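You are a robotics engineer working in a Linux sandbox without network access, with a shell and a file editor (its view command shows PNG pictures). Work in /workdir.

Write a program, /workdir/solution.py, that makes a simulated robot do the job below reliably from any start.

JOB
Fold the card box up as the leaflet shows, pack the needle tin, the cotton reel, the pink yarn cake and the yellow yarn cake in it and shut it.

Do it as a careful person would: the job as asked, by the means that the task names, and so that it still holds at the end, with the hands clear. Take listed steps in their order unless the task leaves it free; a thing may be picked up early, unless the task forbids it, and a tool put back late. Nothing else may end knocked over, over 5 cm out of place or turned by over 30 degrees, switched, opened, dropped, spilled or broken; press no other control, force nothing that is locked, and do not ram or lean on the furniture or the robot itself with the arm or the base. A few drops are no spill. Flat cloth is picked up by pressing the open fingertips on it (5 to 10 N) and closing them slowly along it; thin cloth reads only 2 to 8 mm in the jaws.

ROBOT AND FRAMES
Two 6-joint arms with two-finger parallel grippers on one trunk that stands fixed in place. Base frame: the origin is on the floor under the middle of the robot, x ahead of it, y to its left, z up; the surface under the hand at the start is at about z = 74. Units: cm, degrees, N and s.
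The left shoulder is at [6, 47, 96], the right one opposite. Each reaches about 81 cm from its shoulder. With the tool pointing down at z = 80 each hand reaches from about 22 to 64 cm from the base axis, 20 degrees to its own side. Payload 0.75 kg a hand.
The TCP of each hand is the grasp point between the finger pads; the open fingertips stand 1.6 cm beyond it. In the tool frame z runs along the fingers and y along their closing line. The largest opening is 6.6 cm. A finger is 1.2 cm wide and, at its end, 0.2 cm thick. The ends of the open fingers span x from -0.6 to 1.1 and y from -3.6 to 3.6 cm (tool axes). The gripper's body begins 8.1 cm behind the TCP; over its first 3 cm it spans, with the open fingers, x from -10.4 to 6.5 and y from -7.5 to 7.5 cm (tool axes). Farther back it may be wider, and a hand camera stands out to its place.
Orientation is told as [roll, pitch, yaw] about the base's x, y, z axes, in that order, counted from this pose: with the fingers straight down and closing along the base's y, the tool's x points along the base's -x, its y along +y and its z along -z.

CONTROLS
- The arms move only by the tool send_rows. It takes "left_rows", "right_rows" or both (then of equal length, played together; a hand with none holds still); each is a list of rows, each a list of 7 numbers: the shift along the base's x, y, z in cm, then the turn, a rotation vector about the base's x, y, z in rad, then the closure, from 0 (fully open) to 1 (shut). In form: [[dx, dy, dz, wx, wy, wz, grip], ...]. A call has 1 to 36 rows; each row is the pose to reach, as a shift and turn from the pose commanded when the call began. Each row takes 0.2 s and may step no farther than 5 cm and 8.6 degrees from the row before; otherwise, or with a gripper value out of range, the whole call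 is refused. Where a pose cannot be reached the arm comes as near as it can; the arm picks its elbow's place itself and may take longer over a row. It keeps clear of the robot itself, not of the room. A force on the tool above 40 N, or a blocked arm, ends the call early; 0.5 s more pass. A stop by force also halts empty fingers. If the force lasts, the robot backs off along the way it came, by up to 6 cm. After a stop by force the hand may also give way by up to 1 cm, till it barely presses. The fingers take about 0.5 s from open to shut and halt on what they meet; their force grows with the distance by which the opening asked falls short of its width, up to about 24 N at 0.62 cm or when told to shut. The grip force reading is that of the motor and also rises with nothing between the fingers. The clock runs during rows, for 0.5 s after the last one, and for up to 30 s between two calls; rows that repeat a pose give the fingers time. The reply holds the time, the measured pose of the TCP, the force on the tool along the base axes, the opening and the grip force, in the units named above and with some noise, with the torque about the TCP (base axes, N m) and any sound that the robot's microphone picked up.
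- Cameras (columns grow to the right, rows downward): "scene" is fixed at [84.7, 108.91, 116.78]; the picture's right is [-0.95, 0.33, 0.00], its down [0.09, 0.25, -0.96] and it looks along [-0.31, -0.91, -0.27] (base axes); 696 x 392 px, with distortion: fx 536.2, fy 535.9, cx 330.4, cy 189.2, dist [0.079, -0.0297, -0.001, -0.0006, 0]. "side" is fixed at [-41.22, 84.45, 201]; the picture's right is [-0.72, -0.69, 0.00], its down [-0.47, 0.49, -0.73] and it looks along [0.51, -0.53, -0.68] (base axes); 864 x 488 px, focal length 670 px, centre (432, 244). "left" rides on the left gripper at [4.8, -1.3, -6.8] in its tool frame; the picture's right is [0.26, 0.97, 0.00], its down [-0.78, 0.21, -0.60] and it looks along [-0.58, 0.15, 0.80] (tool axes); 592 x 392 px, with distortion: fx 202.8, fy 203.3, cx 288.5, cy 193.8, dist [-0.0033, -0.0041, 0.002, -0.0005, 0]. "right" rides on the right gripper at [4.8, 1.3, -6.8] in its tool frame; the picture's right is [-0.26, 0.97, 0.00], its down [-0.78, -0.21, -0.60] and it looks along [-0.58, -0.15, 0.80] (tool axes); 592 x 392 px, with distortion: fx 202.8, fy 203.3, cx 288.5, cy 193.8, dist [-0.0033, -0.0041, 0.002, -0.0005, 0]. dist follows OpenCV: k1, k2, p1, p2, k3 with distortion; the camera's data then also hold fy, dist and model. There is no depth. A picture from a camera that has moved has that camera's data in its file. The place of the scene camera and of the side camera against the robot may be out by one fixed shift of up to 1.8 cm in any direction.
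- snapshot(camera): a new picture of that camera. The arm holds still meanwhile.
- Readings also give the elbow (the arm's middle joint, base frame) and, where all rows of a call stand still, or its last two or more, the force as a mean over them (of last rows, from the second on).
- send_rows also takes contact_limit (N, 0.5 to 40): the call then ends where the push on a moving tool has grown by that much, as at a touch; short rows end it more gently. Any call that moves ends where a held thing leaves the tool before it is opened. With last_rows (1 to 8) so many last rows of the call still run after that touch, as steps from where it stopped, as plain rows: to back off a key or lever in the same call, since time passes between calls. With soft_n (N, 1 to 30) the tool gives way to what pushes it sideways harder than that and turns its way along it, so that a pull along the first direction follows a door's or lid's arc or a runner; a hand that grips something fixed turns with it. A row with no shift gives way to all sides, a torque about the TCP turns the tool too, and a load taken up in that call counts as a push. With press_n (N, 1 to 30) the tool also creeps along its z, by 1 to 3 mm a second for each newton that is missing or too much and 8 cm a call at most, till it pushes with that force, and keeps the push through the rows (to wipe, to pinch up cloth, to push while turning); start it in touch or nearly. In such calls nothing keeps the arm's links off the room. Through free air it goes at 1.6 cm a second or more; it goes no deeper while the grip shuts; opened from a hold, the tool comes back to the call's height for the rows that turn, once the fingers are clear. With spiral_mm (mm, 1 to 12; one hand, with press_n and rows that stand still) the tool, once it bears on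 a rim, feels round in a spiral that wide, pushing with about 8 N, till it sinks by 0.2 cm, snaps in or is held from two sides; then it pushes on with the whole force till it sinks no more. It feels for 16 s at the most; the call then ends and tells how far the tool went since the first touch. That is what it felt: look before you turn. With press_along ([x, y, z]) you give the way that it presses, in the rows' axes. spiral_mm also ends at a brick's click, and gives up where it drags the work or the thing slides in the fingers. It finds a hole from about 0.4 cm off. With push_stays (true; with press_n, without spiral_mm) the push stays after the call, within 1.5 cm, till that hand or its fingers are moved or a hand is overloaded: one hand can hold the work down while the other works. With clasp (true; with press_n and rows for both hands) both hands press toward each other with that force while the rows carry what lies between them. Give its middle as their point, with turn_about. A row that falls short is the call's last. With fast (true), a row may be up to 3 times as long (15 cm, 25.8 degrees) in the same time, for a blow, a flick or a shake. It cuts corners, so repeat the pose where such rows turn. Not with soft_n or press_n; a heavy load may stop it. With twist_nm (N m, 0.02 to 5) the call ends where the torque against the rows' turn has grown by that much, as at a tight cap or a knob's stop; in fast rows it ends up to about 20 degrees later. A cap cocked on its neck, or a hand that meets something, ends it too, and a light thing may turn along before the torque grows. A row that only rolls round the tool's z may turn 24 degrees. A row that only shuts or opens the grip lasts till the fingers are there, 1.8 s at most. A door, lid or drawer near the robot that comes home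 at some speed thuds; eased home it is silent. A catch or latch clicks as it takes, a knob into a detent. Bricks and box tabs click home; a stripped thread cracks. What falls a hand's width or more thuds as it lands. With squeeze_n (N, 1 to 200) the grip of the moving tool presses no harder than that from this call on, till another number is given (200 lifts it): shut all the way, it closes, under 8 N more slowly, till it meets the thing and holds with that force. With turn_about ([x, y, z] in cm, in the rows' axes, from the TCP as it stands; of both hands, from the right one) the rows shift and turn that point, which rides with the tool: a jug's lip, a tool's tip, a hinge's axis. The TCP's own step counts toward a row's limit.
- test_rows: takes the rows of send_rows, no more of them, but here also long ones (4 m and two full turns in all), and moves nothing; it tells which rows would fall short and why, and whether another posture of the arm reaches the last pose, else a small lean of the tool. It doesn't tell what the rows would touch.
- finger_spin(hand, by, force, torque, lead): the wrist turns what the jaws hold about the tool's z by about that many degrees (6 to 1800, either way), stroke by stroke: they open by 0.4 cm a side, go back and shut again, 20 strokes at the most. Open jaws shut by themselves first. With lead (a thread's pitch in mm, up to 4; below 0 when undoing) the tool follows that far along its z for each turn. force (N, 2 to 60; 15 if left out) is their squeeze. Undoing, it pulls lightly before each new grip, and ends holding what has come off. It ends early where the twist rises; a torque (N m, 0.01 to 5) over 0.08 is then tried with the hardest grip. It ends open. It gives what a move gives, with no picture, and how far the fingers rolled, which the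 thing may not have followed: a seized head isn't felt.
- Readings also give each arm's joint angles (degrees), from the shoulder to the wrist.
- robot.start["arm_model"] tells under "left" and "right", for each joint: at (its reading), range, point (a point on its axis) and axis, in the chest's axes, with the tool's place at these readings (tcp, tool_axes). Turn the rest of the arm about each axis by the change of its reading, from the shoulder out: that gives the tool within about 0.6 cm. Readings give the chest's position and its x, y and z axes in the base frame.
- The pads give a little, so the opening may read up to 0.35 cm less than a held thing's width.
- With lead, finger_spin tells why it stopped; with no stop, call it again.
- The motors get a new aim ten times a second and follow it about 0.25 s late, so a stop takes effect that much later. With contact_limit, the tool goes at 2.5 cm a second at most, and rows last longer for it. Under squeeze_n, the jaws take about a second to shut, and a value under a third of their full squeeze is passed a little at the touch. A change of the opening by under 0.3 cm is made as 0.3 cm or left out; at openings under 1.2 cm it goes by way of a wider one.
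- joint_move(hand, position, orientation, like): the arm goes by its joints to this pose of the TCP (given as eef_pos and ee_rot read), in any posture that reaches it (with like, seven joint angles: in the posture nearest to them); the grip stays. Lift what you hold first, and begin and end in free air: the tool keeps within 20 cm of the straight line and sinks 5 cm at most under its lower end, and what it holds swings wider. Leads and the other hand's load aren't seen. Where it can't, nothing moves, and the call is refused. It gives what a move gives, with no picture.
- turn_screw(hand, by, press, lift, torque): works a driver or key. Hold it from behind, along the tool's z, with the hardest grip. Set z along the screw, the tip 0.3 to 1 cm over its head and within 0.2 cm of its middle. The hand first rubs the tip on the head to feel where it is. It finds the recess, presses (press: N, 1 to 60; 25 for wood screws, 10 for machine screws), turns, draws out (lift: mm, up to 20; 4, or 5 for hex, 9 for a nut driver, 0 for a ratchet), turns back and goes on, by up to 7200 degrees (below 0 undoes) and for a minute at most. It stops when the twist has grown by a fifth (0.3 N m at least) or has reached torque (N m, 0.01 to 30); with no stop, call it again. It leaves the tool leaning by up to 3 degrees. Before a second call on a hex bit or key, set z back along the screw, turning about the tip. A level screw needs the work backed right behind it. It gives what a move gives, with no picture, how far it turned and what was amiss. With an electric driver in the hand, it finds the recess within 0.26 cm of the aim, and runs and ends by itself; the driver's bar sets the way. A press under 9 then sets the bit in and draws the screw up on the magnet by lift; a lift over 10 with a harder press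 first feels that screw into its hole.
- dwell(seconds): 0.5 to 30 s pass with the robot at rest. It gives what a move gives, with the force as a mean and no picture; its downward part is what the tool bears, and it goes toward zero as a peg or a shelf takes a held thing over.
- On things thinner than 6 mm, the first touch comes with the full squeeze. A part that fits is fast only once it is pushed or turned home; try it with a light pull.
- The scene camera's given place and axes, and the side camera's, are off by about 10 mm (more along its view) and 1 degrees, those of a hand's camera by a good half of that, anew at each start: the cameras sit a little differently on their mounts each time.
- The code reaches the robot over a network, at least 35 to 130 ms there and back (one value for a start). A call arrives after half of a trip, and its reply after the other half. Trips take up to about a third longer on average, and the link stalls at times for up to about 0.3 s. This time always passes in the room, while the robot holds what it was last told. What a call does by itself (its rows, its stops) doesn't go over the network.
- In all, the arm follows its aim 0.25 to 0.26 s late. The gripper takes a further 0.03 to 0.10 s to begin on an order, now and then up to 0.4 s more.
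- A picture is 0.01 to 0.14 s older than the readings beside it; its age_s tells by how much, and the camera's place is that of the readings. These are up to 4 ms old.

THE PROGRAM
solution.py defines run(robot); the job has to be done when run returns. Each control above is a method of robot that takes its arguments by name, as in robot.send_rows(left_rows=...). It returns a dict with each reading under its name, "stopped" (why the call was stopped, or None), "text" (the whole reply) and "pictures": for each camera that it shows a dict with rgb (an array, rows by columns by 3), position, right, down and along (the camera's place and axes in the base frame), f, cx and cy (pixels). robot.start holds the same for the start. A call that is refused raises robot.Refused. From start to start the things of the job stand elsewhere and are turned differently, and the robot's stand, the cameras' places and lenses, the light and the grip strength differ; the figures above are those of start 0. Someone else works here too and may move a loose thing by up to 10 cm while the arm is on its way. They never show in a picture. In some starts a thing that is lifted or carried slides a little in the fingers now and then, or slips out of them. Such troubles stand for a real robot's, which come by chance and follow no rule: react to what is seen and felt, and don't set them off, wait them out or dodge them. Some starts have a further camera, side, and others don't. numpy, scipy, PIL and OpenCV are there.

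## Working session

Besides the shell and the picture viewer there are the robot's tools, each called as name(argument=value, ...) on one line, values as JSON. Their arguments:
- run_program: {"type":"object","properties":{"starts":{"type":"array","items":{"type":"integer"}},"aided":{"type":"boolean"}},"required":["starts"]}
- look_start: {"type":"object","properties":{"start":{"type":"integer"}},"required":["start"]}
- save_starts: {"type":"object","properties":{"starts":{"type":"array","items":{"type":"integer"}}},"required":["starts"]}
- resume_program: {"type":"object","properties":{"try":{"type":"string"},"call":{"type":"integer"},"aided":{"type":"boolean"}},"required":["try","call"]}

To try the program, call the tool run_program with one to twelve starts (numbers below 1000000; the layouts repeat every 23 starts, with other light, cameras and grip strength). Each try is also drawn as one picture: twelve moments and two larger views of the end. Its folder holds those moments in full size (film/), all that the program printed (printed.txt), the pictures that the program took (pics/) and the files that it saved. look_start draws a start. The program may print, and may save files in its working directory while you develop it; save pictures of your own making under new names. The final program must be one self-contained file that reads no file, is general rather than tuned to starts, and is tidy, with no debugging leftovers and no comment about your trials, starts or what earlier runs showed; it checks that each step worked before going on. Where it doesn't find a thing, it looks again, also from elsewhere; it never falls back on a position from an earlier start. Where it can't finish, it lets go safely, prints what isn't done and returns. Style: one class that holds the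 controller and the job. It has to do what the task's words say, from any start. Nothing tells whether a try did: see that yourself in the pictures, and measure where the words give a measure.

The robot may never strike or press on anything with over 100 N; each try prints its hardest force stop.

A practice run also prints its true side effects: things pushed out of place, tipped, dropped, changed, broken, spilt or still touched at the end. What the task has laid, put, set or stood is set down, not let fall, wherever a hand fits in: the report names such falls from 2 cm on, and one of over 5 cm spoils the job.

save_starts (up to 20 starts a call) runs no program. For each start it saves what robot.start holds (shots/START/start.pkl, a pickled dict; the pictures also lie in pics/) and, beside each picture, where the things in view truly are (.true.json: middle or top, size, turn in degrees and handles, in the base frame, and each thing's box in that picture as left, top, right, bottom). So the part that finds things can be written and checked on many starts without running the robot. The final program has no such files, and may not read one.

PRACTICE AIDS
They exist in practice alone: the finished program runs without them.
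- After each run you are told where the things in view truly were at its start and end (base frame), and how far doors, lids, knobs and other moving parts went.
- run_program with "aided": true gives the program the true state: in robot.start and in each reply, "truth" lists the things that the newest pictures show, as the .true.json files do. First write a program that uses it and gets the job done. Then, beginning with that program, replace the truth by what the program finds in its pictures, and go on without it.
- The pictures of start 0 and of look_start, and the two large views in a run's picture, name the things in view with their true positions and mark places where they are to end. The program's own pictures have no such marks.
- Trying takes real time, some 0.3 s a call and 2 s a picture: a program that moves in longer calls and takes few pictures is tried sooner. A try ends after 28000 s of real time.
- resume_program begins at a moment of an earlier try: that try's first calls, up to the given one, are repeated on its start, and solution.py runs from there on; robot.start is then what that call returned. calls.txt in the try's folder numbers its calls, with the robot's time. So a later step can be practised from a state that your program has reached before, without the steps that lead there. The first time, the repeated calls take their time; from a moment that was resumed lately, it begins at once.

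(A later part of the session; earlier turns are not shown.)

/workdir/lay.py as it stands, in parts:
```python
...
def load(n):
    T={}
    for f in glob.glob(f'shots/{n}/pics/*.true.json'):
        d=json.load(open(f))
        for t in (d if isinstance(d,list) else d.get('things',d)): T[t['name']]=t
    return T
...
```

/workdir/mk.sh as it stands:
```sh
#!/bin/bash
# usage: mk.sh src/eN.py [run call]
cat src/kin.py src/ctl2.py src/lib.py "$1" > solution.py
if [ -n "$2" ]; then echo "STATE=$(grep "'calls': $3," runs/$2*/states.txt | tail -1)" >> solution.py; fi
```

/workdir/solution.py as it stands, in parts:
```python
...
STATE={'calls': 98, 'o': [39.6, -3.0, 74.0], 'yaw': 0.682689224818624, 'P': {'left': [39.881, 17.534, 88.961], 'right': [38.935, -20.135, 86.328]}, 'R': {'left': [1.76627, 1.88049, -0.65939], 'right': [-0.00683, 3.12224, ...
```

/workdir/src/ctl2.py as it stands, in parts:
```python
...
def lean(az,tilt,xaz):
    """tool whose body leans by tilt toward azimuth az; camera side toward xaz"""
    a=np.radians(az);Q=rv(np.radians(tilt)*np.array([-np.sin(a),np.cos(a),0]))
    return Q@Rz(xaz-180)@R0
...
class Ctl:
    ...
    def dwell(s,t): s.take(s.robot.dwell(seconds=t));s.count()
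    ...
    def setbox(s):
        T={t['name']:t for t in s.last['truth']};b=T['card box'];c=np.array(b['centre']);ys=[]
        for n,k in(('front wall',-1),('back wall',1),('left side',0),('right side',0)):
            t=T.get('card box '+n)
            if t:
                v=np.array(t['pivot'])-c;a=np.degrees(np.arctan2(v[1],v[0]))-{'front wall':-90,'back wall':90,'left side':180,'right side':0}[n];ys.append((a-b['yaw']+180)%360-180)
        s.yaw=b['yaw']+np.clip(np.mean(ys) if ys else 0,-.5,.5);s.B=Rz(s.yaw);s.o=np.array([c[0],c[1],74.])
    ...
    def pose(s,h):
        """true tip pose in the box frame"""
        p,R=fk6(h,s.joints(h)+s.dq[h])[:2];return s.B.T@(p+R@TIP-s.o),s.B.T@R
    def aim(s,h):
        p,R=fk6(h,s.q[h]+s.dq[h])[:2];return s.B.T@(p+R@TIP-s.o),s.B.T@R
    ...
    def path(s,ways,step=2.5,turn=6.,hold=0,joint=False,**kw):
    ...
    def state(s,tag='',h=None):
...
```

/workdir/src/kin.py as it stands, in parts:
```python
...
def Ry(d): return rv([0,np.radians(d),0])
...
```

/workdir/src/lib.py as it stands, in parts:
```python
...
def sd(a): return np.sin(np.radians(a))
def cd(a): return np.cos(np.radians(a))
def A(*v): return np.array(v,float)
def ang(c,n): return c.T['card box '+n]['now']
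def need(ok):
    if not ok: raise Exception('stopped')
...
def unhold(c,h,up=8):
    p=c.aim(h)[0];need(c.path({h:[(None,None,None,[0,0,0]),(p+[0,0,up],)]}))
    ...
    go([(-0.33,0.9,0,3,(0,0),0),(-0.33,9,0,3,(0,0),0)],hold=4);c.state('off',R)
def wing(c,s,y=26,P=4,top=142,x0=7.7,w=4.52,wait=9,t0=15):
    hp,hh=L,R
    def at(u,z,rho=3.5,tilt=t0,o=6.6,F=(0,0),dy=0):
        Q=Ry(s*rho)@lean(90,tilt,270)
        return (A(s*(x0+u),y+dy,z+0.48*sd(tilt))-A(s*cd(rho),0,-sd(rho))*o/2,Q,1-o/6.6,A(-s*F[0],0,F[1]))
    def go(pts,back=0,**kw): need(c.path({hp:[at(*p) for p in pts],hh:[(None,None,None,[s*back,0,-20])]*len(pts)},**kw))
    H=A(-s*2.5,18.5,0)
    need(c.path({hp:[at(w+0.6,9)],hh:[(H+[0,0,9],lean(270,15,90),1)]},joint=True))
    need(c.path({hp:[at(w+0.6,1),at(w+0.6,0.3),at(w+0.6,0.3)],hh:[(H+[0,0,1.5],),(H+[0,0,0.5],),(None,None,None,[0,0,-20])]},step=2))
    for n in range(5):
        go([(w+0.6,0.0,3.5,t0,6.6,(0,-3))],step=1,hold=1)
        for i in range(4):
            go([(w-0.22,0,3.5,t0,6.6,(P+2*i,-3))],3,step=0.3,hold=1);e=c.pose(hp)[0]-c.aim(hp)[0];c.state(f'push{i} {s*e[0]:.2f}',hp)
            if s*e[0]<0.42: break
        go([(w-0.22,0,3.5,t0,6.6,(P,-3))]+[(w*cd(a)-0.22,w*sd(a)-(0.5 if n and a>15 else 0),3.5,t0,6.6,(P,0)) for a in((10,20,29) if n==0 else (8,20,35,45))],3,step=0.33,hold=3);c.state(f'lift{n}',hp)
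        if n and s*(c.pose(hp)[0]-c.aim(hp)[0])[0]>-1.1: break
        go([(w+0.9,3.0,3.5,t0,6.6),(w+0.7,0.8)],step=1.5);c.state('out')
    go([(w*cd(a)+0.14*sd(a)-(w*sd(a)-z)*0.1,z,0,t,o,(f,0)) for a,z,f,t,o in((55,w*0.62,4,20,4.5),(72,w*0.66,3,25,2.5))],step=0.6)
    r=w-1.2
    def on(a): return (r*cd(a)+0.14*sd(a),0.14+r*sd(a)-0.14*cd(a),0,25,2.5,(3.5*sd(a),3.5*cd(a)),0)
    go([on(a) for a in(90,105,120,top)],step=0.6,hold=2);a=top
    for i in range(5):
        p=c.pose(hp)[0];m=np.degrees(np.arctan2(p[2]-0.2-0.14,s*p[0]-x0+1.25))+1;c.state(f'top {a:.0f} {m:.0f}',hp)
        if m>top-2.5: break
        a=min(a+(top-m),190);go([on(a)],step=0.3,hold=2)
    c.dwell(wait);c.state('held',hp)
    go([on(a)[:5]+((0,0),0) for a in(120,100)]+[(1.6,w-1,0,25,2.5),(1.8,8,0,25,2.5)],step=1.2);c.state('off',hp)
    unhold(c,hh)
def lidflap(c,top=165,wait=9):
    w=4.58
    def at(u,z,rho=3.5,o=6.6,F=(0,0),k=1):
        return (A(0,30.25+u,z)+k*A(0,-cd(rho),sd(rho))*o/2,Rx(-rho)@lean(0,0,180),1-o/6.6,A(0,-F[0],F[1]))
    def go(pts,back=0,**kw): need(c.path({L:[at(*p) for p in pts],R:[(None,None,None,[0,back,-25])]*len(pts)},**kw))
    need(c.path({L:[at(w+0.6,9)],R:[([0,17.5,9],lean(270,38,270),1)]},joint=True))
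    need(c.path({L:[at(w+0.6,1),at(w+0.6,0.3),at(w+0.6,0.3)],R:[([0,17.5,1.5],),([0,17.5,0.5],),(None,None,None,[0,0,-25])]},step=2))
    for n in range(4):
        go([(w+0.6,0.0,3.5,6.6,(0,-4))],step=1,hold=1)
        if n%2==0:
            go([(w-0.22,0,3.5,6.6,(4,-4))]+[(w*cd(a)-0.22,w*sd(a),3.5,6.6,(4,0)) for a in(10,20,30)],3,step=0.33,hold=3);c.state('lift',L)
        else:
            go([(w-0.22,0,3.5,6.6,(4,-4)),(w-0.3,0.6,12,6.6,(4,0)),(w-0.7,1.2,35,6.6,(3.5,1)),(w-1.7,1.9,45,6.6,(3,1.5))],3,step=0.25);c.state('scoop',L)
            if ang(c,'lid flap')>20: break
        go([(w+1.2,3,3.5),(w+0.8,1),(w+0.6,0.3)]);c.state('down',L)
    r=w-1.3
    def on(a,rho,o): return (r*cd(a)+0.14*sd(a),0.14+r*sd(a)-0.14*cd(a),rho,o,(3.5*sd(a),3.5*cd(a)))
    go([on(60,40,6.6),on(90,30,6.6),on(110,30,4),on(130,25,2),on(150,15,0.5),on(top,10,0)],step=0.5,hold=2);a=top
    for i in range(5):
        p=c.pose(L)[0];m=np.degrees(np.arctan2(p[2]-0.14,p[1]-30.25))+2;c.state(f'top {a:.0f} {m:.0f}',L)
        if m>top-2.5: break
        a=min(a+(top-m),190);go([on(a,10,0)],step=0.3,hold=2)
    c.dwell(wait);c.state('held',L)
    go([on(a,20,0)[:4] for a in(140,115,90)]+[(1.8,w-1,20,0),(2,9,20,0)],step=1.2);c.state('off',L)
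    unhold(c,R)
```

```bash
cd /workdir; for r in 019 022 025 028 031_start22; do echo "## $r"; sed -n '/^def run/,$p' runs/$r*/solution.py | cut -c1-200 | head -24; cut -c1-120 runs/$r*/printed.txt | head -16; done
```

```text
## 019
def run(robot):
    c=Ctl(robot)
    c.path({L:[([0,22,18],lean(110,20,200),1)],R:[([10,-6,14],lean(270,10,270),0)]},joint=True)
    for h in SIDE:c.trim(h)
    pinch_side(c,1);pinch_side(c,-1,-5)
    c.save()
[15.4] shut r [10.37 -6.41  0.19] e[-0.13  0.09  0.02] o6.24 F[ 5  2 18] ([39.2, -5.4, 74.1], 1.0, 0) 
[19.1] rolled r [ 9.45 -6.53  1.42] e[-0.59 -0.03 -0.3 ] o4.63 F[ 4  4 12] ([39.3, -5.4, 74.1], 1.0, 0) 
[21.1] open r [10.46 -6.4   2.25] e[0.3 0.1 0.1] o6.59 F[ 2  3 -3] ([39.2, -5.4, 74.1], 1.0, 0) 
[30.6] shut r [10.66 -6.46  0.21] e[0.16 0.04 0.04] o5.85 F[ 1  1 17] ([39.3, -5.4, 74.1], 1.0, 0) 
[35.5] rolled r [ 9.44 -6.68  1.8 ] e[-0.3  -0.18 -0.31] o4.41 F[ 5  3 10] ([39.4, -5.3, 74.1], 0.0, 0) 
[37.5] open r [10.01 -6.65  2.63] e[ 0.23 -0.15 -0.09] o6.58 F[ 4  4 -4] ([39.3, -5.3, 74.1], 0.0, 0) 
[49.5] shut r [-10.48  -5.02   0.24] e[ 0.01 -0.02  0.07] o6.13 F[ 0 -3 15] ([39.2, -5.3, 74.1], -1.0, 0) 
[53.2] rolled r [-9.41 -5.05  1.4 ] e[ 0.65 -0.05 -0.29] o4.76 F[-7 -3 12] ([39.3, -5.1, 74.1], 0.0, 0) SL=5
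[55.2] open r [-10.28  -5.03   2.11] e[-0.12 -0.03 -0.04] o6.59 F[ 7  7 -5] ([39.6, -5.0, 74.1], 1.0, 0) SL=5
[64.7] shut r [-10.42  -4.96   0.23] e[0.08 0.04 0.06] o6.03 F[ 2  2 13] ([39.5, -5.1, 74.1], 1.0, 0) SL=5
[70.2] rolled r [-9.42 -5.    2.11] e[ 0.3   0.   -0.06] o5.59 F[-11  -5  21] ([39.7, -4.8, 74.1], 2.0, 0) SL=49
[72.1] open r [-9.69 -5.01  2.71] e[ 0.09 -0.01 -0.01] o6.59 F[ 7  7 -5] ([40.2, -4.9, 74.2], 3.0, 0) SL=21
## 022
def run(robot):
    c=Ctl(robot);c.load(STATE);s=-1;y=A(0,-1.5,0)
    Qh=lean(95,38,185);Qp=lean(270,35,180)
    c.path({L:[([5,3,8],Qh,1)],R:[([-14.5,-2,8],Qp,1)]},joint=True);c.setbox()
    for h in SIDE:c.trim(h)
    c.path({L:[([5,0.5,1.5],),([5,0.5,0.45],),(None,None,None,[0,0,-18])]},step=1.5,hold=1);c.state('hold',L)
    c.path({R:[(sweep_pt(s,19)+y+[-0.6,0,2],),(sweep_pt(s,19)+y+[-0.6,0,0],)]});c.state('',R)
    for a in(25,35,50,70,90):
        c.path({R:[(sweep_pt(s,a)+y,None,None,[3,0,0])],L:[(None,None,None,[-3,0,-18])]},step=0.6);c.state(str(a),R)
    c.state('',L);c.snap('scene')
    for top in(90,110,130,150):
        if top>90: c.path({R:[(sweep_pt(s,a)+y,None,None,[3*sd(a),0,3*cd(a)]) for a in range(70,top+1,10)]},step=0.6);c.state(str(top),R)
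        c.path({R:[(sweep_pt(s,a)+y,None,None,[0,0,0]) for a in range(top-10,top-71,-10) if a>30]},step=0.6);c.state('back',R)
    c.state('',L);c.snap('scene')
    c.take(robot.dwell(seconds=15));c.state()
    c.save()
STATE={'P': {'left': [39.448, 17.343, 94.479], 'right': [31.506, -8.188, 86.253]}, 'R': {'left': [-0.66318, 2.96259, -0.54236], 'right': [1.77625, -1.96159, -0.70527]}, 'q': {'left': [37.122, 10.603, 
[81.1] hold l [5.06 0.58 0.45] e[ 0.06  0.08 -0.  ] o0.0 F[-5  3 19] ([39.9, -4.4, 74.1], -3.0, 0) SL=19 SR=12
[82.4]  r [-14.76  -1.41   0.8 ] e[-0.02  0.09  0.27] o0.0 F[-3 -5  5] ([39.9, -4.4, 74.1], -3.0, 0) SL=19 SR=12
[83.6] 25 r [-14.38  -1.42   1.02] e[-0.44  0.08 -0.03] o0.0 F[-6 -1 -2] ([39.9, -4.3, 74.1], -3.0, 0) SL=22 SR=12
[84.5] 35 r [-14.01  -1.42   1.73] e[-0.51  0.08 -0.12] o0.0 F[-9 -2 -3] ([39.9, -4.3, 74.1], -3.0, 0) SL=31 SR=12
[85.7] 50 r [-13.29  -1.4    2.69] e[-0.71  0.1  -0.19] o0.0 F[-8 -1 -4] ([39.9, -4.3, 74.1], -3.0, 0) SL=44 SR=12
[87.1] 70 r [-10.85  -1.4    4.22] e[0.16 0.1  0.43] o0.0 F[-7 -2 -1] ([39.9, -4.3, 74.1], -3.0, 0) SL=75 SR=12
[88.4] 90 r [-8.96 -1.35  4.43] e[0.25 0.15 0.33] o0.0 F[-10  -4   4] ([39.9, -4.3, 74.1], -3.0, 0) SL=96 SR=12
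[88.4]  l [5.07 0.61 0.45] e[ 0.07  0.11 -0.  ] o0.0 F[ 8 -5 17] ([39.9, -4.3, 74.1], -3.0, 0) SL=96 SR=12
[91.0] back r [-13.59  -1.39   2.4 ] e[-0.36  0.11  0.18] o0.0 F[0 0 3] ([39.9, -4.3, 74.1], -3.0, 0) SL=38 SR=12
[94.2] 110 r [-7.23 -1.48  4.22] e[0.1  0.02 0.08] o0.0 F[-9 -5  3] ([39.9, -4.3, 74.1], -3.0, 0) SL=114 SR=12
[97.5] back r [-13.59  -1.3    2.41] e[-0.36  0.2   0.19] o0.0 F[ 0 -1  6] ([39.9, -4.3, 74.1], -3.0, 0) SL=40 SR=12
[101.6] 130 r [-5.63 -1.62  3.7 ] e[ 0.41 -0.12  0.24] o0.0 F[-8 -4  6] ([39.8, -4.3, 74.1], -3.0, 0) SL=134 SR=12
[105.1] back r [-11.78  -1.42   3.73] e[0.06 0.08 0.32] o0.0 F[ 1  1 -1] ([39.8, -4.3, 74.1], -3.0, 0) SL=67 SR=12
[109.2] 150 r [-5.61 -0.99  3.03] e[-0.55  0.51  0.66] o0.0 F[-10  -5  12] ([39.8, -4.3, 74.1], -3.0, 0) SL=140 SR=12 eF
[112.6] back r [-10.16  -1.41   4.3 ] e[-0.03  0.09  0.26] o0.0 F[ 5  6 -3] ([39.8, -4.3, 74.1], -3.0, 0) SL=84 SR=12 eF
[112.6]  l [5.03 0.63 0.45] e[ 0.03  0.13 -0.  ] o0.0 F[ 5 -2 18] ([39.8, -4.3, 74.1], -3.0, 0) SL=84 SR=12 eFL=-1 eBL=-
## 025
def run(robot):
    c=Ctl(robot);c.load(STATE);s=-1;y=A(0,-1.5,0)
    Qh=lean(95,38,185);Qp=lean(270,35,180)
    c.path({L:[([5,3,8],Qh,1)],R:[([-14.5,-2,8],Qp,1)]},joint=True);c.setbox()
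    for h in SIDE:c.trim(h)
    c.path({L:[([5,0.5,1.5],),([5,0.5,0.45],),(None,None,None,[0,0,-18])]},step=1.5,hold=1)
    c.path({R:[(sweep_pt(s,19)+y+[-0.6,0,2],),(sweep_pt(s,19)+y+[-0.6,0,0],)]})
    for top,t in((60,0),(75,0),(90,0),(90,20),(105,0),(120,0),(120,20),(135,0)):
        a0=int(ang(c,'left side'))
        c.path({R:[(sweep_pt(s,a0)+y+[-1,0,0],)]+[(sweep_pt(s,a)+y,None,None,[2*sd(a),0,2*cd(a)]) for a in list(range(a0,top,10))+[top]]},step=0.8);c.state(str(top),R)
        if t: c.take(robot.dwell(seconds=t));c.state(f'held {t}')
        z=min(4.1,sweep_pt(s,top)[2])
        c.path({R:[(sweep_pt(s,a)+y,None,None,[0,0,0]) for a in range(top-10,89,-10)]+[(A(-15,0,z)+y,None,None,[0,0,0])]},step=0.8);c.state('back')
        c.take(robot.dwell(seconds=10));c.state('10s')
    c.save()
STATE={'P': {'left': [39.448, 17.343, 94.479], 'right': [31.506, -8.188, 86.253]}, 'R': {'left': [-0.66318, 2.96259, -0.54236], 'right': [1.77625, -1.96159, -0.70527]}, 'q': {'left': [37.122, 10.603, 
[85.4] 60 r [-12.91  -1.31   3.19] e[-1.06  0.19 -0.22] o0.0 F[-8 -2 -5] ([39.9, -4.3, 74.1], -3.0, 0) SL=46 SR=12
[86.7] back  ([39.9, -4.3, 74.1], -3.0, 0) SL=21 SR=12
[97.3] 10s  ([39.9, -4.3, 74.1], -3.0, 0) SL=21 SR=12
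[101.2] 75 r [-11.57  -1.22   4.09] e[-1.    0.28  0.15] o0.0 F[-10  -3   1] ([39.9, -4.3, 74.1], -3.0, 0) SL=64 SR=12
[103.2] back  ([39.9, -4.3, 74.1], -3.0, 0) SL=30 SR=12
[113.8] 10s  ([39.9, -4.3, 74.1], -3.0, 0) SL=30 SR=12
[118.1] 90 r [-8.99 -1.3   4.48] e[0.22 0.2  0.38] o0.0 F[-9 -6  5] ([40.0, -4.2, 74.1], -3.0, 0) SL=94 SR=12
[120.3] back  ([40.0, -4.2, 74.1], -3.0, 0) SL=46 SR=12
[130.8] 10s  ([40.0, -4.2, 74.1], -3.0, 0) SL=46 SR=12
[134.2] 90 r [-8.94 -1.44  4.53] e[0.27 0.06 0.43] o0.0 F[-8 -6  5] ([40.0, -4.2, 74.1], -3.0, 0) SL=94 SR=12
[154.7] held 20  ([40.0, -4.2, 74.1], -3.0, 0) SL=97 SR=12
[157.0] back  ([40.0, -4.2, 74.1], -3.0, 0) SL=56 SR=12
[167.5] 10s  ([40.0, -4.2, 74.1], -3.0, 0) SL=56 SR=12
[171.1] 105 r [-7.69 -1.48  4.29] e[-0.01  0.02  0.05] o0.0 F[-10  -5   2] ([40.0, -4.2, 74.1], -3.0, 0) SL=107 SR=12
[173.6] back  ([40.0, -4.2, 74.1], -3.0, 0) SL=59 SR=12
[184.2] 10s  ([40.0, -4.2, 74.1], -3.0, 0) SL=59 SR=12
## 028
def run(robot):
    c=Ctl(robot)
    sides(c);c.snap('side');c.snap(L);c.snap(R);c.state()
    c.save()
[7.9] down r [10.78 -2.18  0.55] e[ 0.02 -0.18  0.09] o6.52 F[-15  -9   9] ([39.2, -5.4, 74.1], 1.0, 0) 
[7.9] down l [-10.87   2.07   0.6 ] e[-0.11  0.07  0.14] o6.59 F[-4  9 10] ([39.2, -5.4, 74.1], 1.0, 0) 
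[9.2] in r [10.05 -2.07  0.57] e[ 0.04 -0.07  0.12] o6.59 F[20  6 -2] ([39.1, -5.4, 74.2], 1.0, 0) 
[9.2] in l [-10.18   1.99   0.63] e[-0.17 -0.01  0.18] o6.59 F[-14  10  10] ([39.1, -5.4, 74.2], 1.0, 0) 
[10.8] 8 r [10.01 -2.21  0.86] e[ 0.08 -0.21  0.16] o6.59 F[17  5  0] ([39.2, -5.5, 74.1], 0.0, 0) SL=6 SR=8
[10.8] 8 l [-10.05   1.99   0.76] e[-0.12 -0.01  0.06] o6.59 F[-16  10   9] ([39.2, -5.5, 74.1], 0.0, 0) SL=6 SR=8
[12.2] 16 r [ 8.79 -1.25  1.19] e[-1.03  0.75  0.13] o6.55 F[11  3  2] ([39.6, -4.9, 74.1], -1.0, 0) 
[12.2] 16 l [-7.06  3.03  1.13] e[2.77 1.03 0.07] o6.58 F[-8  8  5] ([39.6, -4.9, 74.1], -1.0, 0) 
[13.5] 24 r [ 8.68 -1.27  1.56] e[-0.98  0.73  0.16] o6.54 F[10  3  1] ([39.6, -4.9, 74.1], -1.0, 0) 
[13.5] 24 l [-6.86  3.05  1.49] e[2.8  1.05 0.09] o6.57 F[-8  8  7] ([39.6, -4.9, 74.1], -1.0, 0) 
[15.4] 45 r [ 7.79 -0.93  2.68] e[-1.52  1.07 -0.27] o5.45 F[-9 -8  4] ([39.7, -4.8, 74.1], -1.0, 0) 
[15.4] 45 l [-7.13  2.98  2.55] e[ 2.18  0.98 -0.39] o5.45 F[  7 -10  -6] ([39.7, -4.8, 74.1], -1.0, 0) 
[17.1] 70 r [ 6.83 -1.19  3.7 ] e[-1.13  0.81 -0.12] o4.05 F[-11  -7   3] ([39.7, -4.8, 74.1], -1.0, 0) 
[17.1] 70 l [-6.42  2.74  3.49] e[ 1.54  0.74 -0.34] o3.95 F[ 8 -9 -6] ([39.7, -4.8, 74.1], -1.0, 0) 
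[18.6] 105 r [ 3.92 -1.36  3.51] e[-1.33  0.64 -0.75] o4.05 F[11  8 -6] ([39.7, -4.8, 74.1], -1.0, 0) 
[18.6] 105 l [-3.76  2.77  4.29] e[1.49 0.77 0.02] o3.95 F[-7  9  2] ([39.7, -4.8, 74.1], -1.0, 0) 
## 031_start22
def run(robot):
    c=Ctl(robot);rng=np.random.default_rng(1);D=[]
    cur={}
    for i in range(60):
        ways={}
        for h,k in SIDE.items():
            while 1:
                if i%4==0: p=A(rng.uniform(-10,12),k*rng.uniform(9,25)+5,rng.uniform(5,20));Q=lean(90*k+rng.uniform(-60,60),rng.uniform(0,35),90*k+rng.uniform(-10,90)*k)
                else: p=cur[h][0]+rng.normal(size=3)*(0.3 if i%4==3 else 1.2);Q=cur[h][1]
                try: c.solve(h,p,Q);break
                except Exception: pass
            cur[h]=(p,Q);ways[h]=[(p,Q)]
        q0={h:c.q[h].copy() for h in SIDE}
        ok=c.path(ways,joint=i%4==0,step=2.5 if i%2==0 else 0.4)
        for j in range(2 if i%5==0 else 1):
            if j: c.take(robot.dwell(seconds=2))
            for h in SIDE: D.append(dict(h=h,i=i,j=j,ok=ok,P=c.P[h].copy(),R=c.R[h].copy(),q=c.joints(h),aim=c.q[h].copy(),q0=q0[h],slack=c.slack[h].copy(),e=c.pose(h)[0]-c.aim(h)[0],F=c.r[h+'_force']
    pickle.dump(D,open('D.pkl','wb'))
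    for h in SIDE:
        E=np.array([d['e'] for d in D if d['h']==h]);print(h,E.mean(0),E.std(0),np.abs(E).max(0))
left [-0.    0.07 -0.12] [0.08 0.09 0.11] [0.2  0.31 0.38]
right [ 0.   -0.02 -0.21] [0.07 0.06 0.12] [0.19 0.19 0.53]
```

```bash
cd /workdir; python3 - <<'E'
s=open('src/lib.py').read()
a=s.index('def wing(');b=s.index('def lidflap(')
new='''def wing(c,s,y=24.5,P=4,top=142,x0=7.7,w=4.52,wait=9):
    hp,hh=L,R
    def at(u,z,F=(0,0),rho=5.5,tilt=0,o=4.5,dy=0):
        Q=Ry(s*rho)@lean(90,tilt,90)
        return (A(s*(x0+u),y+dy,z+0.48*sd(tilt))-A(s*cd(rho),0,-sd(rho))*o/2,Q,1-o/6.6,A(-s*F[0],0,F[1]))
    def go(pts,back=0,**kw): need(c.path({hp:[at(*p) for p in pts],hh:[(None,None,None,[s*back,0,-20])]*len(pts)},**kw))
    H=A(-s*4,y-1,0)
    need(c.path({hp:[at(w+0.45,9)],hh:[(H+[0,0,9],lean(270,38,270),1)]},joint=True))
    need(c.path({hp:[at(w+0.45,1),at(w+0.45,0.3),at(w+0.45,0.3)],hh:[(H+[0,0,1.5],),(H+[0,0,0.5],),(None,None,None,[0,0,-20])]},step=2))
    for n in range(5):
        go([(w+0.45,0.0,(0,-3))],step=1,hold=1);c.state('down',hp);print(c.r[hp+'_force'])
        go([(w-0.22,0,(P,-2))],3,step=0.3,hold=1);c.state('push',hp);print(c.r[hp+'_force'])
        go([(w*cd(a)-0.22,w*sd(a)-(0.5 if n and a>15 else 0),(P,0)) for a in((3,10,20,29) if n==0 else (3,8,20,35,45))],3,step=0.33,hold=3);c.state(f'lift{n}',hp)
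        if n and s*(c.pose(hp)[0]-c.aim(hp)[0])[0]>-1.1: break
        go([(w+0.9,3.0),(w+0.6,0.8)],step=1.5);c.state('out')
    go([(w*cd(a)+0.14*sd(a)-(w*sd(a)-z)*0.1,z,(f,0),0,t,o) for a,z,f,t,o in((55,w*0.62,4,15,3.5),(72,w*0.66,3,30,2.5))],step=0.6)
    r=w-1.2
    def on(a): return (r*cd(a)+0.14*sd(a),0.14+r*sd(a)-0.14*cd(a),(3.5*sd(a),3.5*cd(a)),0,30,2.5,1.5)
    go([on(a) for a in(90,105,120,top)],step=0.6,hold=2);a=top
    for i in range(5):
        p=c.pose(hp)[0];m=np.degrees(np.arctan2(p[2]-0.24-0.14,s*p[0]-x0+1.25))+1;c.state(f'top {a:.0f} {m:.0f}',hp)
        if m>top-2.5: break
        a=min(a+(top-m),190);go([on(a)],step=0.3,hold=2)
    c.dwell(wait);c.state('held',hp)
    go([on(a)[:2]+((0,0),)+on(a)[3:] for a in(120,100)]+[(1.6,w-1,(0,0),0,30,2.5),(1.8,8,(0,0),0,30,2.5)],step=1.2);c.state('off',hp)
    unhold(c,hh)
'''
open('src/lib.py','w').write(s[:a]+new+s[b:])
E
cat > src/e24.py <<'E'
def run(robot):
    c=Ctl(robot);c.load(STATE)
    wing(c,-1);c.setbox();need(c.go(R,[0,14,12]));need(c.go(L,[8,30,10]));wing(c,1);c.setbox()
    need(c.go(L,[0,33,10]))
    lidflap(c)
    c.state()
E
./mk.sh src/e24.py 054 101
```

```text
(no output)
```

resume_program(try="054_start5", call=101, aided=true)

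```text
start 5: the program ran to its end; ended at 437 s after 54 calls; force stops 0; side effects: none; picture: runs/055_start5/film.png
truly, at the start (base frame, cm): card box middle [39.2, -5.4, 74.1], turned 1.0 degrees; needle tin middle [43.2, -33.1, 74.9], turned -23.0 degrees; card box inside top [39.2, -5.3, 74.3], turned 1.0 degrees; cotton reel middle [59.0, -24.3, 75.1], turned -43.0 degrees; pink yarn cake middle [40.4, 35.3, 75.2], turned -104.0 degrees; yellow yarn cake middle [54.2, 32.4, 75.2], turned 89.0 degrees; card box front wall middle [39.4, -16.8, 74.1], turned to -0.0 degrees (shut 90.0, open 0.0); card box wall top middle [39.4, -19.8, 74.1], turned to -0.0 degrees (shut 90.0, open 0.0); card box inner wall middle [39.5, -22.7, 74.1], turned to -0.0 degrees (shut 90.0, open 0.0); card box left front ear middle [28.6, -16.9, 74.1], turned to -0.0 degrees (shut 90.0, open 0.0); card box right front ear middle [50.2, -16.5, 74.1], turned to -0.0 degrees (shut 90.0, open 0.0); card box left side middle [28.4, -5.6, 74.1], turned to -0.0 degrees (shut 90.0, open 0.0); card box right side middle [50.0, -5.3, 74.1], turned to -0.0 degrees (shut 90.0, open 0.0); card box left lid wing middle [29.1, 16.9, 74.1], turned to 0.0 degrees (shut 90.0, open 0.0); card box lid middle [38.9, 16.7, 74.1], turned to 0.0 degrees (shut 90.0, open 0.0); card box left back ear middle [28.2, 5.6, 74.1], turned to 0.0 degrees (shut 90.0, open 0.0)
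truly, at the end (base frame, cm): card box middle [37.6, -18.6, 74.2], turned 0.0 degrees; needle tin middle [43.2, -33.1, 74.9], turned -23.0 degrees; card box inside top [37.6, -18.4, 74.3], turned 0.0 degrees; cotton reel middle [59.0, -24.3, 75.1], turned -43.0 degrees; pink yarn cake middle [40.4, 35.3, 75.2], turned -104.0 degrees; yellow yarn cake middle [54.2, 32.4, 75.2], turned 89.0 degrees; card box lid flap middle [37.8, 11.2, 76.3], turned to 103.0 degrees (shut 90.0, open 0.0); card box back wall middle [37.7, -7.3, 74.2], turned to -0.0 degrees (shut 90.0, open 0.0); card box lid middle [37.7, 3.5, 74.1], turned to 0.0 degrees (shut 90.0, open 0.0); card box left back ear middle [32.5, -10.2, 76.8], turned to 89.5 degrees (shut 90.0, open 0.0); card box right back ear middle [42.9, -10.3, 76.8], turned to 89.6 degrees (shut 90.0, open 0.0); card box right lid wing middle [47.4, 3.8, 74.7], turned to 15.6 degrees (shut 90.0, open 0.0); card box left lid wing middle [28.0, 3.9, 74.4], turned to 6.2 degrees (shut 90.0, open 0.0); card box left side middle [29.5, -18.6, 76.8], turned to 90.4 degrees (shut 90.0, open 0.0); card box right side middle [45.8, -18.7, 76.8], turned to 89.1 degrees (shut 90.0, open 0.0); card box wall top middle [37.6, -27.0, 79.5], turned to 84.2 degrees (shut 90.0, open 0.0)
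truly, parts that move: card box front wall turns from 90 (shut) to 0 (open) degrees: -0 at the start, -0 to 89.7 on the way, 89.5 at the end; card box wall top turns from 90 (shut) to 0 (open) degrees: -0 at the start, -0 to 85 on the way, 84.2 at the end; card box inner wall turns from 90 (shut) to 0 (open) degrees: -0 at the start, -0 to 95.6 on the way, 95 at the end; card box left front ear turns from 90 (shut) to 0 (open) degrees: -0 at the start, -0 to -0 on the way, -0 at the end; card box right front ear turns from 90 (shut) to 0 (open) degrees: -0 at the start, -0 to 89.6 on the way, 89.6 at the end; card box left side turns from 90 (shut) to 0 (open) degrees: -0 at the start, -0 to 90.4 on the way, 90.4 at the end; card box right side turns from 90 (shut) to 0 (open) degrees: -0 at the start, -0 to 89.2 on the way, 89.1 at the end; card box left lid wing turns from 90 (shut) to 0 (open) degrees: 0 at the start, 0 to 23.9 on the way, 6.2 at the end
[104] down e[-0.3  0.2  0.1] o4.61 I=95 SL=90 SR=89 eBL=90 eBR=90 x=37.3 y=-19.2 yaw=1.0
[-1.0, 2.6, 12.2]
[105] push e[-0.   0.1  0.2] o4.56 
[-13.9, 9.4, 12.9]
[106] lift0 e[ 2.8  1.3 -0. ] o4.42 x=37.2 y=-19.1 yaw=0.0
[107] out  
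[108] down e[-0.3  0.3  0.1] o4.47 
[-6.7, 14.8, 14.0]
[109] push e[0.1 0.2 0.2] o4.55 
[-14.6, 10.3, 12.9]
[110] lift1 e[-0.8  0.3 -0.8] o4.59 WL=24 x=37.1 yaw=-1.0
[112] top 142 156 e[ 1.   0.9 -0.5] o2.46 WL=6 x=37.3 yaw=0.0
[113] held e[ 1.1  0.8 -0.5] o2.46 
[114] off e[-0.1  0.1 -0.2] o2.46 
[120] down e[-0.2  0.1  0.2] o4.49 y=-19.0
[-8.1, 7.3, 8.2]
[121] push e[0.2 0.  0.2] o4.63 
[3.6, 9.1, 3.1]
[122] lift0 e[-2.9 -1.9 -0.3] o4.47 
[123] out  
[124] down e[0.  0.3 0.2] o4.49 
[8.0, -6.4, 10.2]
[125] push e[0.2 0.1 0.2] o4.63 
[-1.0, 11.7, 3.2]
[126] lift1 e[-2.9 -1.9 -0.1] o4.47 WR=1 x=37.4 y=-18.9 yaw=-1.0
[127] out  
[128] down e[-0.   0.2  0.2] o4.52 WR=0
[8.2, -6.6, 10.9]
[129] push e[0.3 0.2 0.2] o4.63 
[11.3, 0.5, 1.9]
[130] lift2 e[-2.8 -1.8 -0.1] o4.47 
[131] out  
[132] down e[-0.   0.3  0.2] o4.49 
[8.2, -7.6, 10.7]
[133] push e[0.3 0.1 0.2] o4.63 
[-2.2, 12.8, 3.1]
[134] lift3 e[-2.9 -1.9  0. ] o4.47 
[135] out  
[136] down e[-0.   0.2  0.2] o4.49 
[-0.2, 3.4, 10.0]
[137] push e[0.3 0.1 0.2] o4.65 
[-1.3, 11.0, 3.0]
[138] lift4 e[0.4 0.2 0.5] o4.59 WR=40 x=37.5 yaw=0.0
[140] top 142 161 e[-1.3 -0.3 -0.8] o2.51 WR=16
[141] held e[-1.4 -0.3 -0.6] o2.51 
[142] off e[-0.2  0.2 -0.1] o2.51 
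[148] lift e[-0.2  0.7 -0.8] o6.59 Fl=19 y=-18.7
[149] down e[-0.1  0.2 -0.2] o6.59 Fl=4
[151] scoop e[-0.1 -0.  -0.2] o6.59 Fl=35
[152] top 165 170 e[-0.6 -0.5 -0.2] o0.0 Fl=172
[153] held e[-0.6 -0.5 -0.2] o0.0 
[154] off e[-0.2  0.2 -0.3] o0.0 Fl=103
[155]   T=84 x=37.6 y=-18.6
```

```bash
cd /workdir; cat > src/e25.py <<'E'
def run(robot):
    c=Ctl(robot);c.load(STATE);s=1;y=24.5;x0=7.7;w=4.52;hp,hh=L,R
    def at(u,z,F=(0,0),rho=5.5,tilt=0,o=4.5,dy=0):
        Q=Ry(s*rho)@lean(90,tilt,90)
        return (A(s*(x0+u),y+dy,z+0.48*sd(tilt))-A(s*cd(rho),0,-sd(rho))*o/2,Q,1-o/6.6,A(-s*F[0],0,F[1]))
    def go(pts,back=0,**kw): need(c.path({hp:[at(*p) for p in pts],hh:[(None,None,None,[s*back,0,-20])]*len(pts)},**kw))
    def rep(t):
        p,Q=c.pose(hp);v=Q[:,1]*np.sign(Q[0,1])*s;p=p+v*c.r[hp+'_opening']/2
        b=c.B.T@(A(*c.T['card box']['centre'])-c.o)
        print(f"{t:8s} u={s*p[0]-x0:.2f} y={p[1]:.2f} z={p[2]:.2f} rho={np.degrees(np.arcsin(-v[2])):.1f} W={ang(c,'right lid wing')} F={np.round(c.r[hp+'_force'])} hx={c.pose(hh)[0][0]:.2f} yaw={c.T['card box']['yaw']}")
    for P,D in((4,2),(6,5)):
        go([(w+0.45,0.0,(0,-3))],step=1,hold=1);rep('down')
        go([(w-0.22,0,(P,-D))],3,step=0.3,hold=1);rep('push')
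        for f in (-D/2,0):
            go([(w-0.22,0,(P,f))],3,step=0.3,hold=1);rep(f'f{f}')
        for z in(0.15,0.3,0.45,0.6,0.8,1,1.3,1.6,2):
            go([(np.sqrt(w*w-z*z)-0.22,z,(P,0))],3,step=0.3,hold=0);rep(f'z{z}')
            if c.pose(hp)[0][0]-c.aim(hp)[0][0]<-1.2: break
        go([(w+0.9,3.0),(w+0.6,0.8)],step=1.5);rep('out')
E
./mk.sh src/e25.py 055 119
```

```text
(no output)
```

resume_program(try="055_start5", call=119, aided=true)

```text
start 5: the program ran to its end; ended at 362 s after 23 calls; force stops 0; side effects: pack lid is still touched; pack right dust is still touched; picture: runs/056_start5/film.png
truly, at the start (base frame, cm): card box middle [39.2, -5.4, 74.1], turned 1.0 degrees; needle tin middle [43.2, -33.1, 74.9], turned -23.0 degrees; card box inside top [39.2, -5.3, 74.3], turned 1.0 degrees; cotton reel middle [59.0, -24.3, 75.1], turned -43.0 degrees; pink yarn cake middle [40.4, 35.3, 75.2], turned -104.0 degrees; yellow yarn cake middle [54.2, 32.4, 75.2], turned 89.0 degrees; card box front wall middle [39.4, -16.8, 74.1], turned to -0.0 degrees (shut 90.0, open 0.0); card box wall top middle [39.4, -19.8, 74.1], turned to -0.0 degrees (shut 90.0, open 0.0); card box inner wall middle [39.5, -22.7, 74.1], turned to -0.0 degrees (shut 90.0, open 0.0); card box left front ear middle [28.6, -16.9, 74.1], turned to -0.0 degrees (shut 90.0, open 0.0); card box right front ear middle [50.2, -16.5, 74.1], turned to -0.0 degrees (shut 90.0, open 0.0); card box left side middle [28.4, -5.6, 74.1], turned to -0.0 degrees (shut 90.0, open 0.0); card box right side middle [50.0, -5.3, 74.1], turned to -0.0 degrees (shut 90.0, open 0.0); card box left lid wing middle [29.1, 16.9, 74.1], turned to 0.0 degrees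 (shut 90.0, open 0.0); card box lid middle [38.9, 16.7, 74.1], turned to 0.0 degrees (shut 90.0, open 0.0); card box left back ear middle [28.2, 5.6, 74.1], turned to 0.0 degrees (shut 90.0, open 0.0)
truly, at the end (base frame, cm): card box middle [37.4, -18.9, 74.2], turned 0.0 degrees; needle tin middle [43.2, -33.1, 74.9], turned -23.0 degrees; card box inside top [37.4, -18.7, 74.3], turned 0.0 degrees; cotton reel middle [59.0, -24.3, 75.1], turned -43.0 degrees; pink yarn cake middle [40.4, 35.3, 75.2], turned -104.0 degrees; yellow yarn cake middle [54.2, 32.4, 75.2], turned 89.0 degrees; card box right lid wing middle [47.2, 3.5, 74.1], turned to 0.0 degrees (shut 90.0, open 0.0); card box lid middle [37.5, 3.2, 74.1], turned to 0.1 degrees (shut 90.0, open 0.0); card box left lid wing middle [27.7, 3.6, 74.4], turned to 6.1 degrees (shut 90.0, open 0.0); card box lid flap middle [37.5, 13.6, 74.1], turned to 0.2 degrees (shut 90.0, open 0.0); card box back wall middle [37.4, -7.6, 74.2], turned to -0.1 degrees (shut 90.0, open 0.0); card box left back ear middle [32.2, -10.5, 76.8], turned to 89.6 degrees (shut 90.0, open 0.0); card box right back ear middle [42.7, -10.6, 76.9], turned to 89.6 degrees (shut 90.0, open 0.0); card box left side middle [29.3, -18.9, 76.8], turned to 90.4 degrees (shut 90.0, open 0.0); card box right side middle [45.6, -18.9, 76.8], turned to 89.1 degrees (shut 90.0, open 0.0); box leaflet middle [73.5, 8.7, 87.3], turned -92.0 degrees
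truly, parts that move: card box front wall turns from 90 (shut) to 0 (open) degrees: -0 at the start, -0 to 89.7 on the way, 89.5 at the end; card box wall top turns from 90 (shut) to 0 (open) degrees: -0 at the start, -0 to 85 on the way, 84.2 at the end; card box inner wall turns from 90 (shut) to 0 (open) degrees: -0 at the start, -0 to 95.6 on the way, 95 at the end; card box left front ear turns from 90 (shut) to 0 (open) degrees: -0 at the start, -0 to -0 on the way, -0 at the end; card box right front ear turns from 90 (shut) to 0 (open) degrees: -0 at the start, -0 to 89.6 on the way, 89.6 at the end; card box left side turns from 90 (shut) to 0 (open) degrees: -0 at the start, -0 to 90.4 on the way, 90.4 at the end; card box right side turns from 90 (shut) to 0 (open) degrees: -0 at the start, -0 to 89.2 on the way, 89.1 at the end; card box left lid wing turns from 90 (shut) to 0 (open) degrees: 0 at the start, 0 to 23.9 on the way, 6.1 at the end
down     u=4.79 y=24.54 z=0.36 rho=0.4 W=0.2 F=[ 9. -8. 11.] hx=-4.15 yaw=0.0
push     u=4.56 y=24.53 z=0.32 rho=1.7 W=0.0 F=[4. 5. 3.] hx=-4.16 yaw=0.0
f-1.0    u=4.56 y=24.53 z=0.32 rho=1.8 W=-0.0 F=[-3. 13.  4.] hx=-4.16 yaw=0.0
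f0       u=4.56 y=24.54 z=0.29 rho=1.7 W=0.0 F=[16. -5.  4.] hx=-4.16 yaw=0.0
z0.15    u=4.53 y=24.56 z=0.43 rho=1.9 W=1.7 F=[ 8.  2. -4.] hx=-4.17 yaw=0.0
z0.3     u=4.52 y=24.54 z=0.55 rho=1.9 W=3.5 F=[19. -8. -7.] hx=-4.17 yaw=0.0
z0.45    u=4.50 y=24.56 z=0.81 rho=1.9 W=6.5 F=[ 24. -13.  -6.] hx=-4.17 yaw=0.0
z0.6     u=4.43 y=24.63 z=0.91 rho=1.8 W=8.3 F=[ 25. -14.  -5.] hx=-4.19 yaw=0.0
z0.8     u=4.43 y=24.64 z=1.02 rho=1.8 W=9.5 F=[ 25. -13.  -6.] hx=-4.20 yaw=0.0
z1       u=4.43 y=24.65 z=1.04 rho=1.8 W=9.6 F=[19. -7. -8.] hx=-4.20 yaw=0.0
z1.3     u=0.85 y=22.16 z=1.18 rho=4.1 W=0.0 F=[-11.  12.   1.] hx=-4.18 yaw=0.0
out      u=4.93 y=24.73 z=0.59 rho=0.4 W=0.0 F=[ 1. -0.  3.] hx=-4.19 yaw=0.0
down     u=4.95 y=24.75 z=0.39 rho=0.4 W=0.1 F=[ 8. -7. 12.] hx=-4.18 yaw=0.0
push     u=4.52 y=24.64 z=0.30 rho=2.1 W=-0.0 F=[ 3. 12.  5.] hx=-4.19 yaw=0.0
f-2.5    u=4.53 y=24.63 z=0.26 rho=2.3 W=-0.1 F=[21. -4.  5.] hx=-4.19 yaw=0.0
f0       u=4.53 y=24.62 z=0.27 rho=2.3 W=-0.0 F=[ 5. 10.  2.] hx=-4.19 yaw=0.0
z0.15    u=4.49 y=24.60 z=0.37 rho=2.3 W=1.4 F=[18. -3. -6.] hx=-4.20 yaw=0.0
z0.3     u=4.47 y=24.58 z=0.75 rho=2.3 W=6.0 F=[ 26. -10.  -6.] hx=-4.20 yaw=0.0
z0.45    u=4.41 y=24.56 z=0.98 rho=2.4 W=9.1 F=[ 27. -11.  -5.] hx=-4.20 yaw=0.0
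z0.6     u=4.40 y=24.56 z=1.01 rho=2.4 W=9.5 F=[21. -6. -6.] hx=-4.21 yaw=0.0
z0.8     u=4.39 y=24.59 z=1.08 rho=2.4 W=10.0 F=[22. -6. -6.] hx=-4.21 yaw=0.0
z1       u=-0.40 y=21.29 z=0.91 rho=5.1 W=-0.0 F=[11. -9. -5.] hx=-4.18 yaw=0.0
out      u=4.80 y=24.82 z=0.43 rho=0.6 W=0.0 F=[-6.  7.  3.] hx=-4.18 yaw=0.0
```

```bash
cd /workdir; python3 - <<'E'
s=open('src/lib.py').read()
s=s.replace("def wing(c,s,y=24.5,P=4,top=142,x0=7.7,w=4.52,wait=9):","def wing(c,s,y=24.5,P=4,top=142,x0=7.7,w=4.52,wait=9,first=0):")
s=s.replace("def at(u,z,F=(0,0),rho=5.5,tilt=0,o=4.5,dy=0):","def at(u,z,F=(0,0),rho=10,tilt=0,o=4.5,dy=0):")
s=s.replace("""    for n in range(5):
        go([(w+0.45,0.0,(0,-3))],step=1,hold=1);c.state('down',hp);print(c.r[hp+'_force'])
        go([(w-0.22,0,(P,-2))],3,step=0.3,hold=1);c.state('push',hp);print(c.r[hp+'_force'])
        go([(w*cd(a)-0.22,w*sd(a)-(0.5 if n and a>15 else 0),(P,0)) for a in((3,10,20,29) if n==0 else (3,8,20,35,45))],3,step=0.33,hold=3);c.state(f'lift{n}',hp)
        if n and s*(c.pose(hp)[0]-c.aim(hp)[0])[0]>-1.1: break
        go([(w+0.9,3.0),(w+0.6,0.8)],step=1.5);c.state('out')
""","""    for n in range(first,2):
        go([(w+0.45,0.0,(0,-4))],step=1,hold=1);c.state('down',hp)
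        if n==0:
            go([(w-0.22,0,(P,-4))],3,step=0.3,hold=1);c.state('push',hp)
            go([(w*cd(a)-0.22,w*sd(a),(P,0)) for a in(10,20,32)],3,step=0.33,hold=3);c.state(f'lift{n}',hp)
            go([(w+0.9,3.0),(w+0.6,0.8)],step=1.5);c.state('out')
        else:
            go([(w+0.3,0,(0,-2),25),(w-0.9,0,(P,-1),25),(w-1.5,0.8,(P,1),25),(w-1.8,2,(P,1),15)],3,step=0.33,hold=1);c.state('under',hp)
""")
open('src/lib.py','w').write(s)
E
cat > src/e24.py <<'E'
def run(robot):
    c=Ctl(robot);c.load(STATE)
    need(c.go(L,[0,44,14]))
    Q=lean(0,0,180)
    need(c.path({R:[([0,5,10],),([0,-8.33,9],Q,0.5)]},joint=True))
    need(c.path({R:[([0,-8.33,2.5],),(None,None,1)]},hold=3))
    need(c.path({R:[([1.5,-0.33,2.5],None,None,[0,0,-1])]},step=1));c.state('drag',R)
    need(c.path({R:[(None,None,0.6,[0,0,0]),(None,None,0.6),([1.5,-0.33,9],)]}));c.setbox();c.state('free',R)
    wing(c,-1,first=1);c.setbox();need(c.go(R,[0,14,12]));need(c.go(L,[8,30,10]));wing(c,1,first=1);c.setbox()
    c.state()
E
./mk.sh src/e24.py 055 155
```

```text
(no output)
```

resume_program(try="055_start5", call=155, aided=true)

```text
start 5: the program crashed; ended at 464 s after 9 calls; force stops 0; side effects: pack lid is still touched; picture: runs/057_start5/film.png
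truly, at the start (base frame, cm): card box middle [39.2, -5.4, 74.1], turned 1.0 degrees; needle tin middle [43.2, -33.1, 74.9], turned -23.0 degrees; card box inside top [39.2, -5.3, 74.3], turned 1.0 degrees; cotton reel middle [59.0, -24.3, 75.1], turned -43.0 degrees; pink yarn cake middle [40.4, 35.3, 75.2], turned -104.0 degrees; yellow yarn cake middle [54.2, 32.4, 75.2], turned 89.0 degrees; card box front wall middle [39.4, -16.8, 74.1], turned to -0.0 degrees (shut 90.0, open 0.0); card box wall top middle [39.4, -19.8, 74.1], turned to -0.0 degrees (shut 90.0, open 0.0); card box inner wall middle [39.5, -22.7, 74.1], turned to -0.0 degrees (shut 90.0, open 0.0); card box left front ear middle [28.6, -16.9, 74.1], turned to -0.0 degrees (shut 90.0, open 0.0); card box right front ear middle [50.2, -16.5, 74.1], turned to -0.0 degrees (shut 90.0, open 0.0); card box left side middle [28.4, -5.6, 74.1], turned to -0.0 degrees (shut 90.0, open 0.0); card box right side middle [50.0, -5.3, 74.1], turned to -0.0 degrees (shut 90.0, open 0.0); card box left lid wing middle [29.1, 16.9, 74.1], turned to 0.0 degrees (shut 90.0, open 0.0); card box lid middle [38.9, 16.7, 74.1], turned to 0.0 degrees (shut 90.0, open 0.0); card box left back ear middle [28.2, 5.6, 74.1], turned to 0.0 degrees (shut 90.0, open 0.0)
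truly, at the end (base frame, cm): card box middle [39.2, -11.0, 74.2], turned 0.0 degrees; needle tin middle [43.2, -33.1, 74.9], turned -23.0 degrees; card box inside top [39.2, -10.8, 74.3], turned 0.0 degrees; cotton reel middle [59.0, -24.3, 75.1], turned -43.0 degrees; pink yarn cake middle [40.4, 35.3, 75.2], turned -104.0 degrees; yellow yarn cake middle [54.2, 32.4, 75.2], turned 89.0 degrees; card box left lid wing middle [29.6, 11.5, 74.4], turned to 6.2 degrees (shut 90.0, open 0.0); card box lid middle [39.3, 11.1, 74.1], turned to 0.1 degrees (shut 90.0, open 0.0); card box right lid wing middle [49.0, 11.4, 74.7], turned to 15.6 degrees (shut 90.0, open 0.0); card box lid flap middle [39.3, 18.8, 76.3], turned to 102.9 degrees (shut 90.0, open 0.0); card box back wall middle [39.3, 0.3, 74.1], turned to -0.1 degrees (shut 90.0, open 0.0); card box right back ear middle [44.5, -2.7, 76.8], turned to 89.4 degrees (shut 90.0, open 0.0); card box left back ear middle [34.1, -2.6, 76.8], turned to 89.4 degrees (shut 90.0, open 0.0); card box right side middle [47.4, -11.0, 76.8], turned to 89.1 degrees (shut 90.0, open 0.0); card box left side middle [31.1, -11.0, 76.8], turned to 90.4 degrees (shut 90.0, open 0.0); box leaflet middle [73.5, 8.7, 87.3], turned -92.0 degrees
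truly, parts that move: card box front wall turns from 90 (shut) to 0 (open) degrees: -0 at the start, -0 to 89.8 on the way, 89.5 at the end; card box wall top turns from 90 (shut) to 0 (open) degrees: -0 at the start, -0 to 85 on the way, 84.3 at the end; card box inner wall turns from 90 (shut) to 0 (open) degrees: -0 at the start, -0 to 95.5 on the way, 94.8 at the end; card box left front ear turns from 90 (shut) to 0 (open) degrees: -0 at the start, -0 to -0 on the way, -0 at the end; card box right front ear turns from 90 (shut) to 0 (open) degrees: -0 at the start, -0 to 89.6 on the way, 89.6 at the end; card box left side turns from 90 (shut) to 0 (open) degrees: -0 at the start, -0 to 90.4 on the way, 90.4 at the end; card box right side turns from 90 (shut) to 0 (open) degrees: -0 at the start, -0 to 89.2 on the way, 89.1 at the end; card box left lid wing turns from 90 (shut) to 0 (open) degrees: 0 at the start, 0 to 6.2 on the way, 6.2 at the end
[159] drag e[-0.  -0.3 -0.2] o0.84 F=90 T=85 I=96 SL=90 SR=89 eFR=90 eBL=89 eBR=89 Fl=103 x=39.2 y=-11.0
[160] free e[-0.1 -0.2 -0.2] o2.65 T=84 I=95
[163] down e[-0.3  0.2  0.1] o4.54 WL=6 WR=16 x=39.3
  !! ["left hand out of reach, approached as far as the arm can: row 3 (row 3: the arm would meet the robot's body; short by 0.2 cm and 4.0 degrees)"]
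Traceback (most recent call last):
  File "solution.py", line 340, in run
    wing(c,-1,first=1);c.setbox();need(c.go(R,[0,14,12]));need(c.go(L,[8,30,10]));wing(c,1,first=1);c.setbox()
    ~~~~^^^^^^^^^^^^^^
  File "solution.py", line 295, in wing
    go([(w+0.3,0,(0,-2),25),(w-0.9,0,(P,-1),25),(w-1.5,0.8,(P,1),25),(w-1.8,2,(P,1),15)],3,step=0.33,hold=1);c.state('under',hp)
    ~~^^^^^^^^^^^^^^^^^^^^^^^^^^^^^^^^^^^^^^^^^^^^^^^^^^^^^^^^^^^^^^^^^^^^^^^^^^^^^^^^^^^^^^^^^^^^^^^^^^^^^^
  File "solution.py", line 284, in go
    def go(pts,back=0,**kw): need(c.path({hp:[at(*p) for p in pts],hh:[(None,None,None,[s*back,0,-20])]*len(pts)},**kw))
                             ~~~~^^^^^^^^^^^^^^^^^^^^^^^^^^^^^^^^^^^^^^^^^^^^^^^^^^^^^^^^^^^^^^^^^^^^^^^^^^^^^^^^^^^^^^^
  File "solution.py", line 208, in need
    if not ok: raise Exception('stopped')
               ^^^^^^^^^^^^^^^^^^^^^^^^^^
Exception: stopped
```

```bash
cd /workdir; sed -i 's/go(\[(w+0.3,0,(0,-2),25),(w-0.9,0,(P,-1),25),(w-1.5,0.8,(P,1),25),(w-1.8,2,(P,1),15)\]/go([(w+0.3,0,(0,-3),14),(w-0.5,0,(P,-2),14),(w-1.2,0.5,(P,0),14),(w-1.7,1.8,(P,1),14)]/' src/lib.py
cat > src/e24.py <<'E'
def run(robot):
    c=Ctl(robot);c.load(STATE)
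    wing(c,-1,first=1);c.setbox();need(c.go(R,[0,14,12]));need(c.go(L,[8,30,10]));wing(c,1,first=1);c.setbox()
    c.state()
E
./mk.sh src/e24.py 057 160
```

```text
(no output)
```

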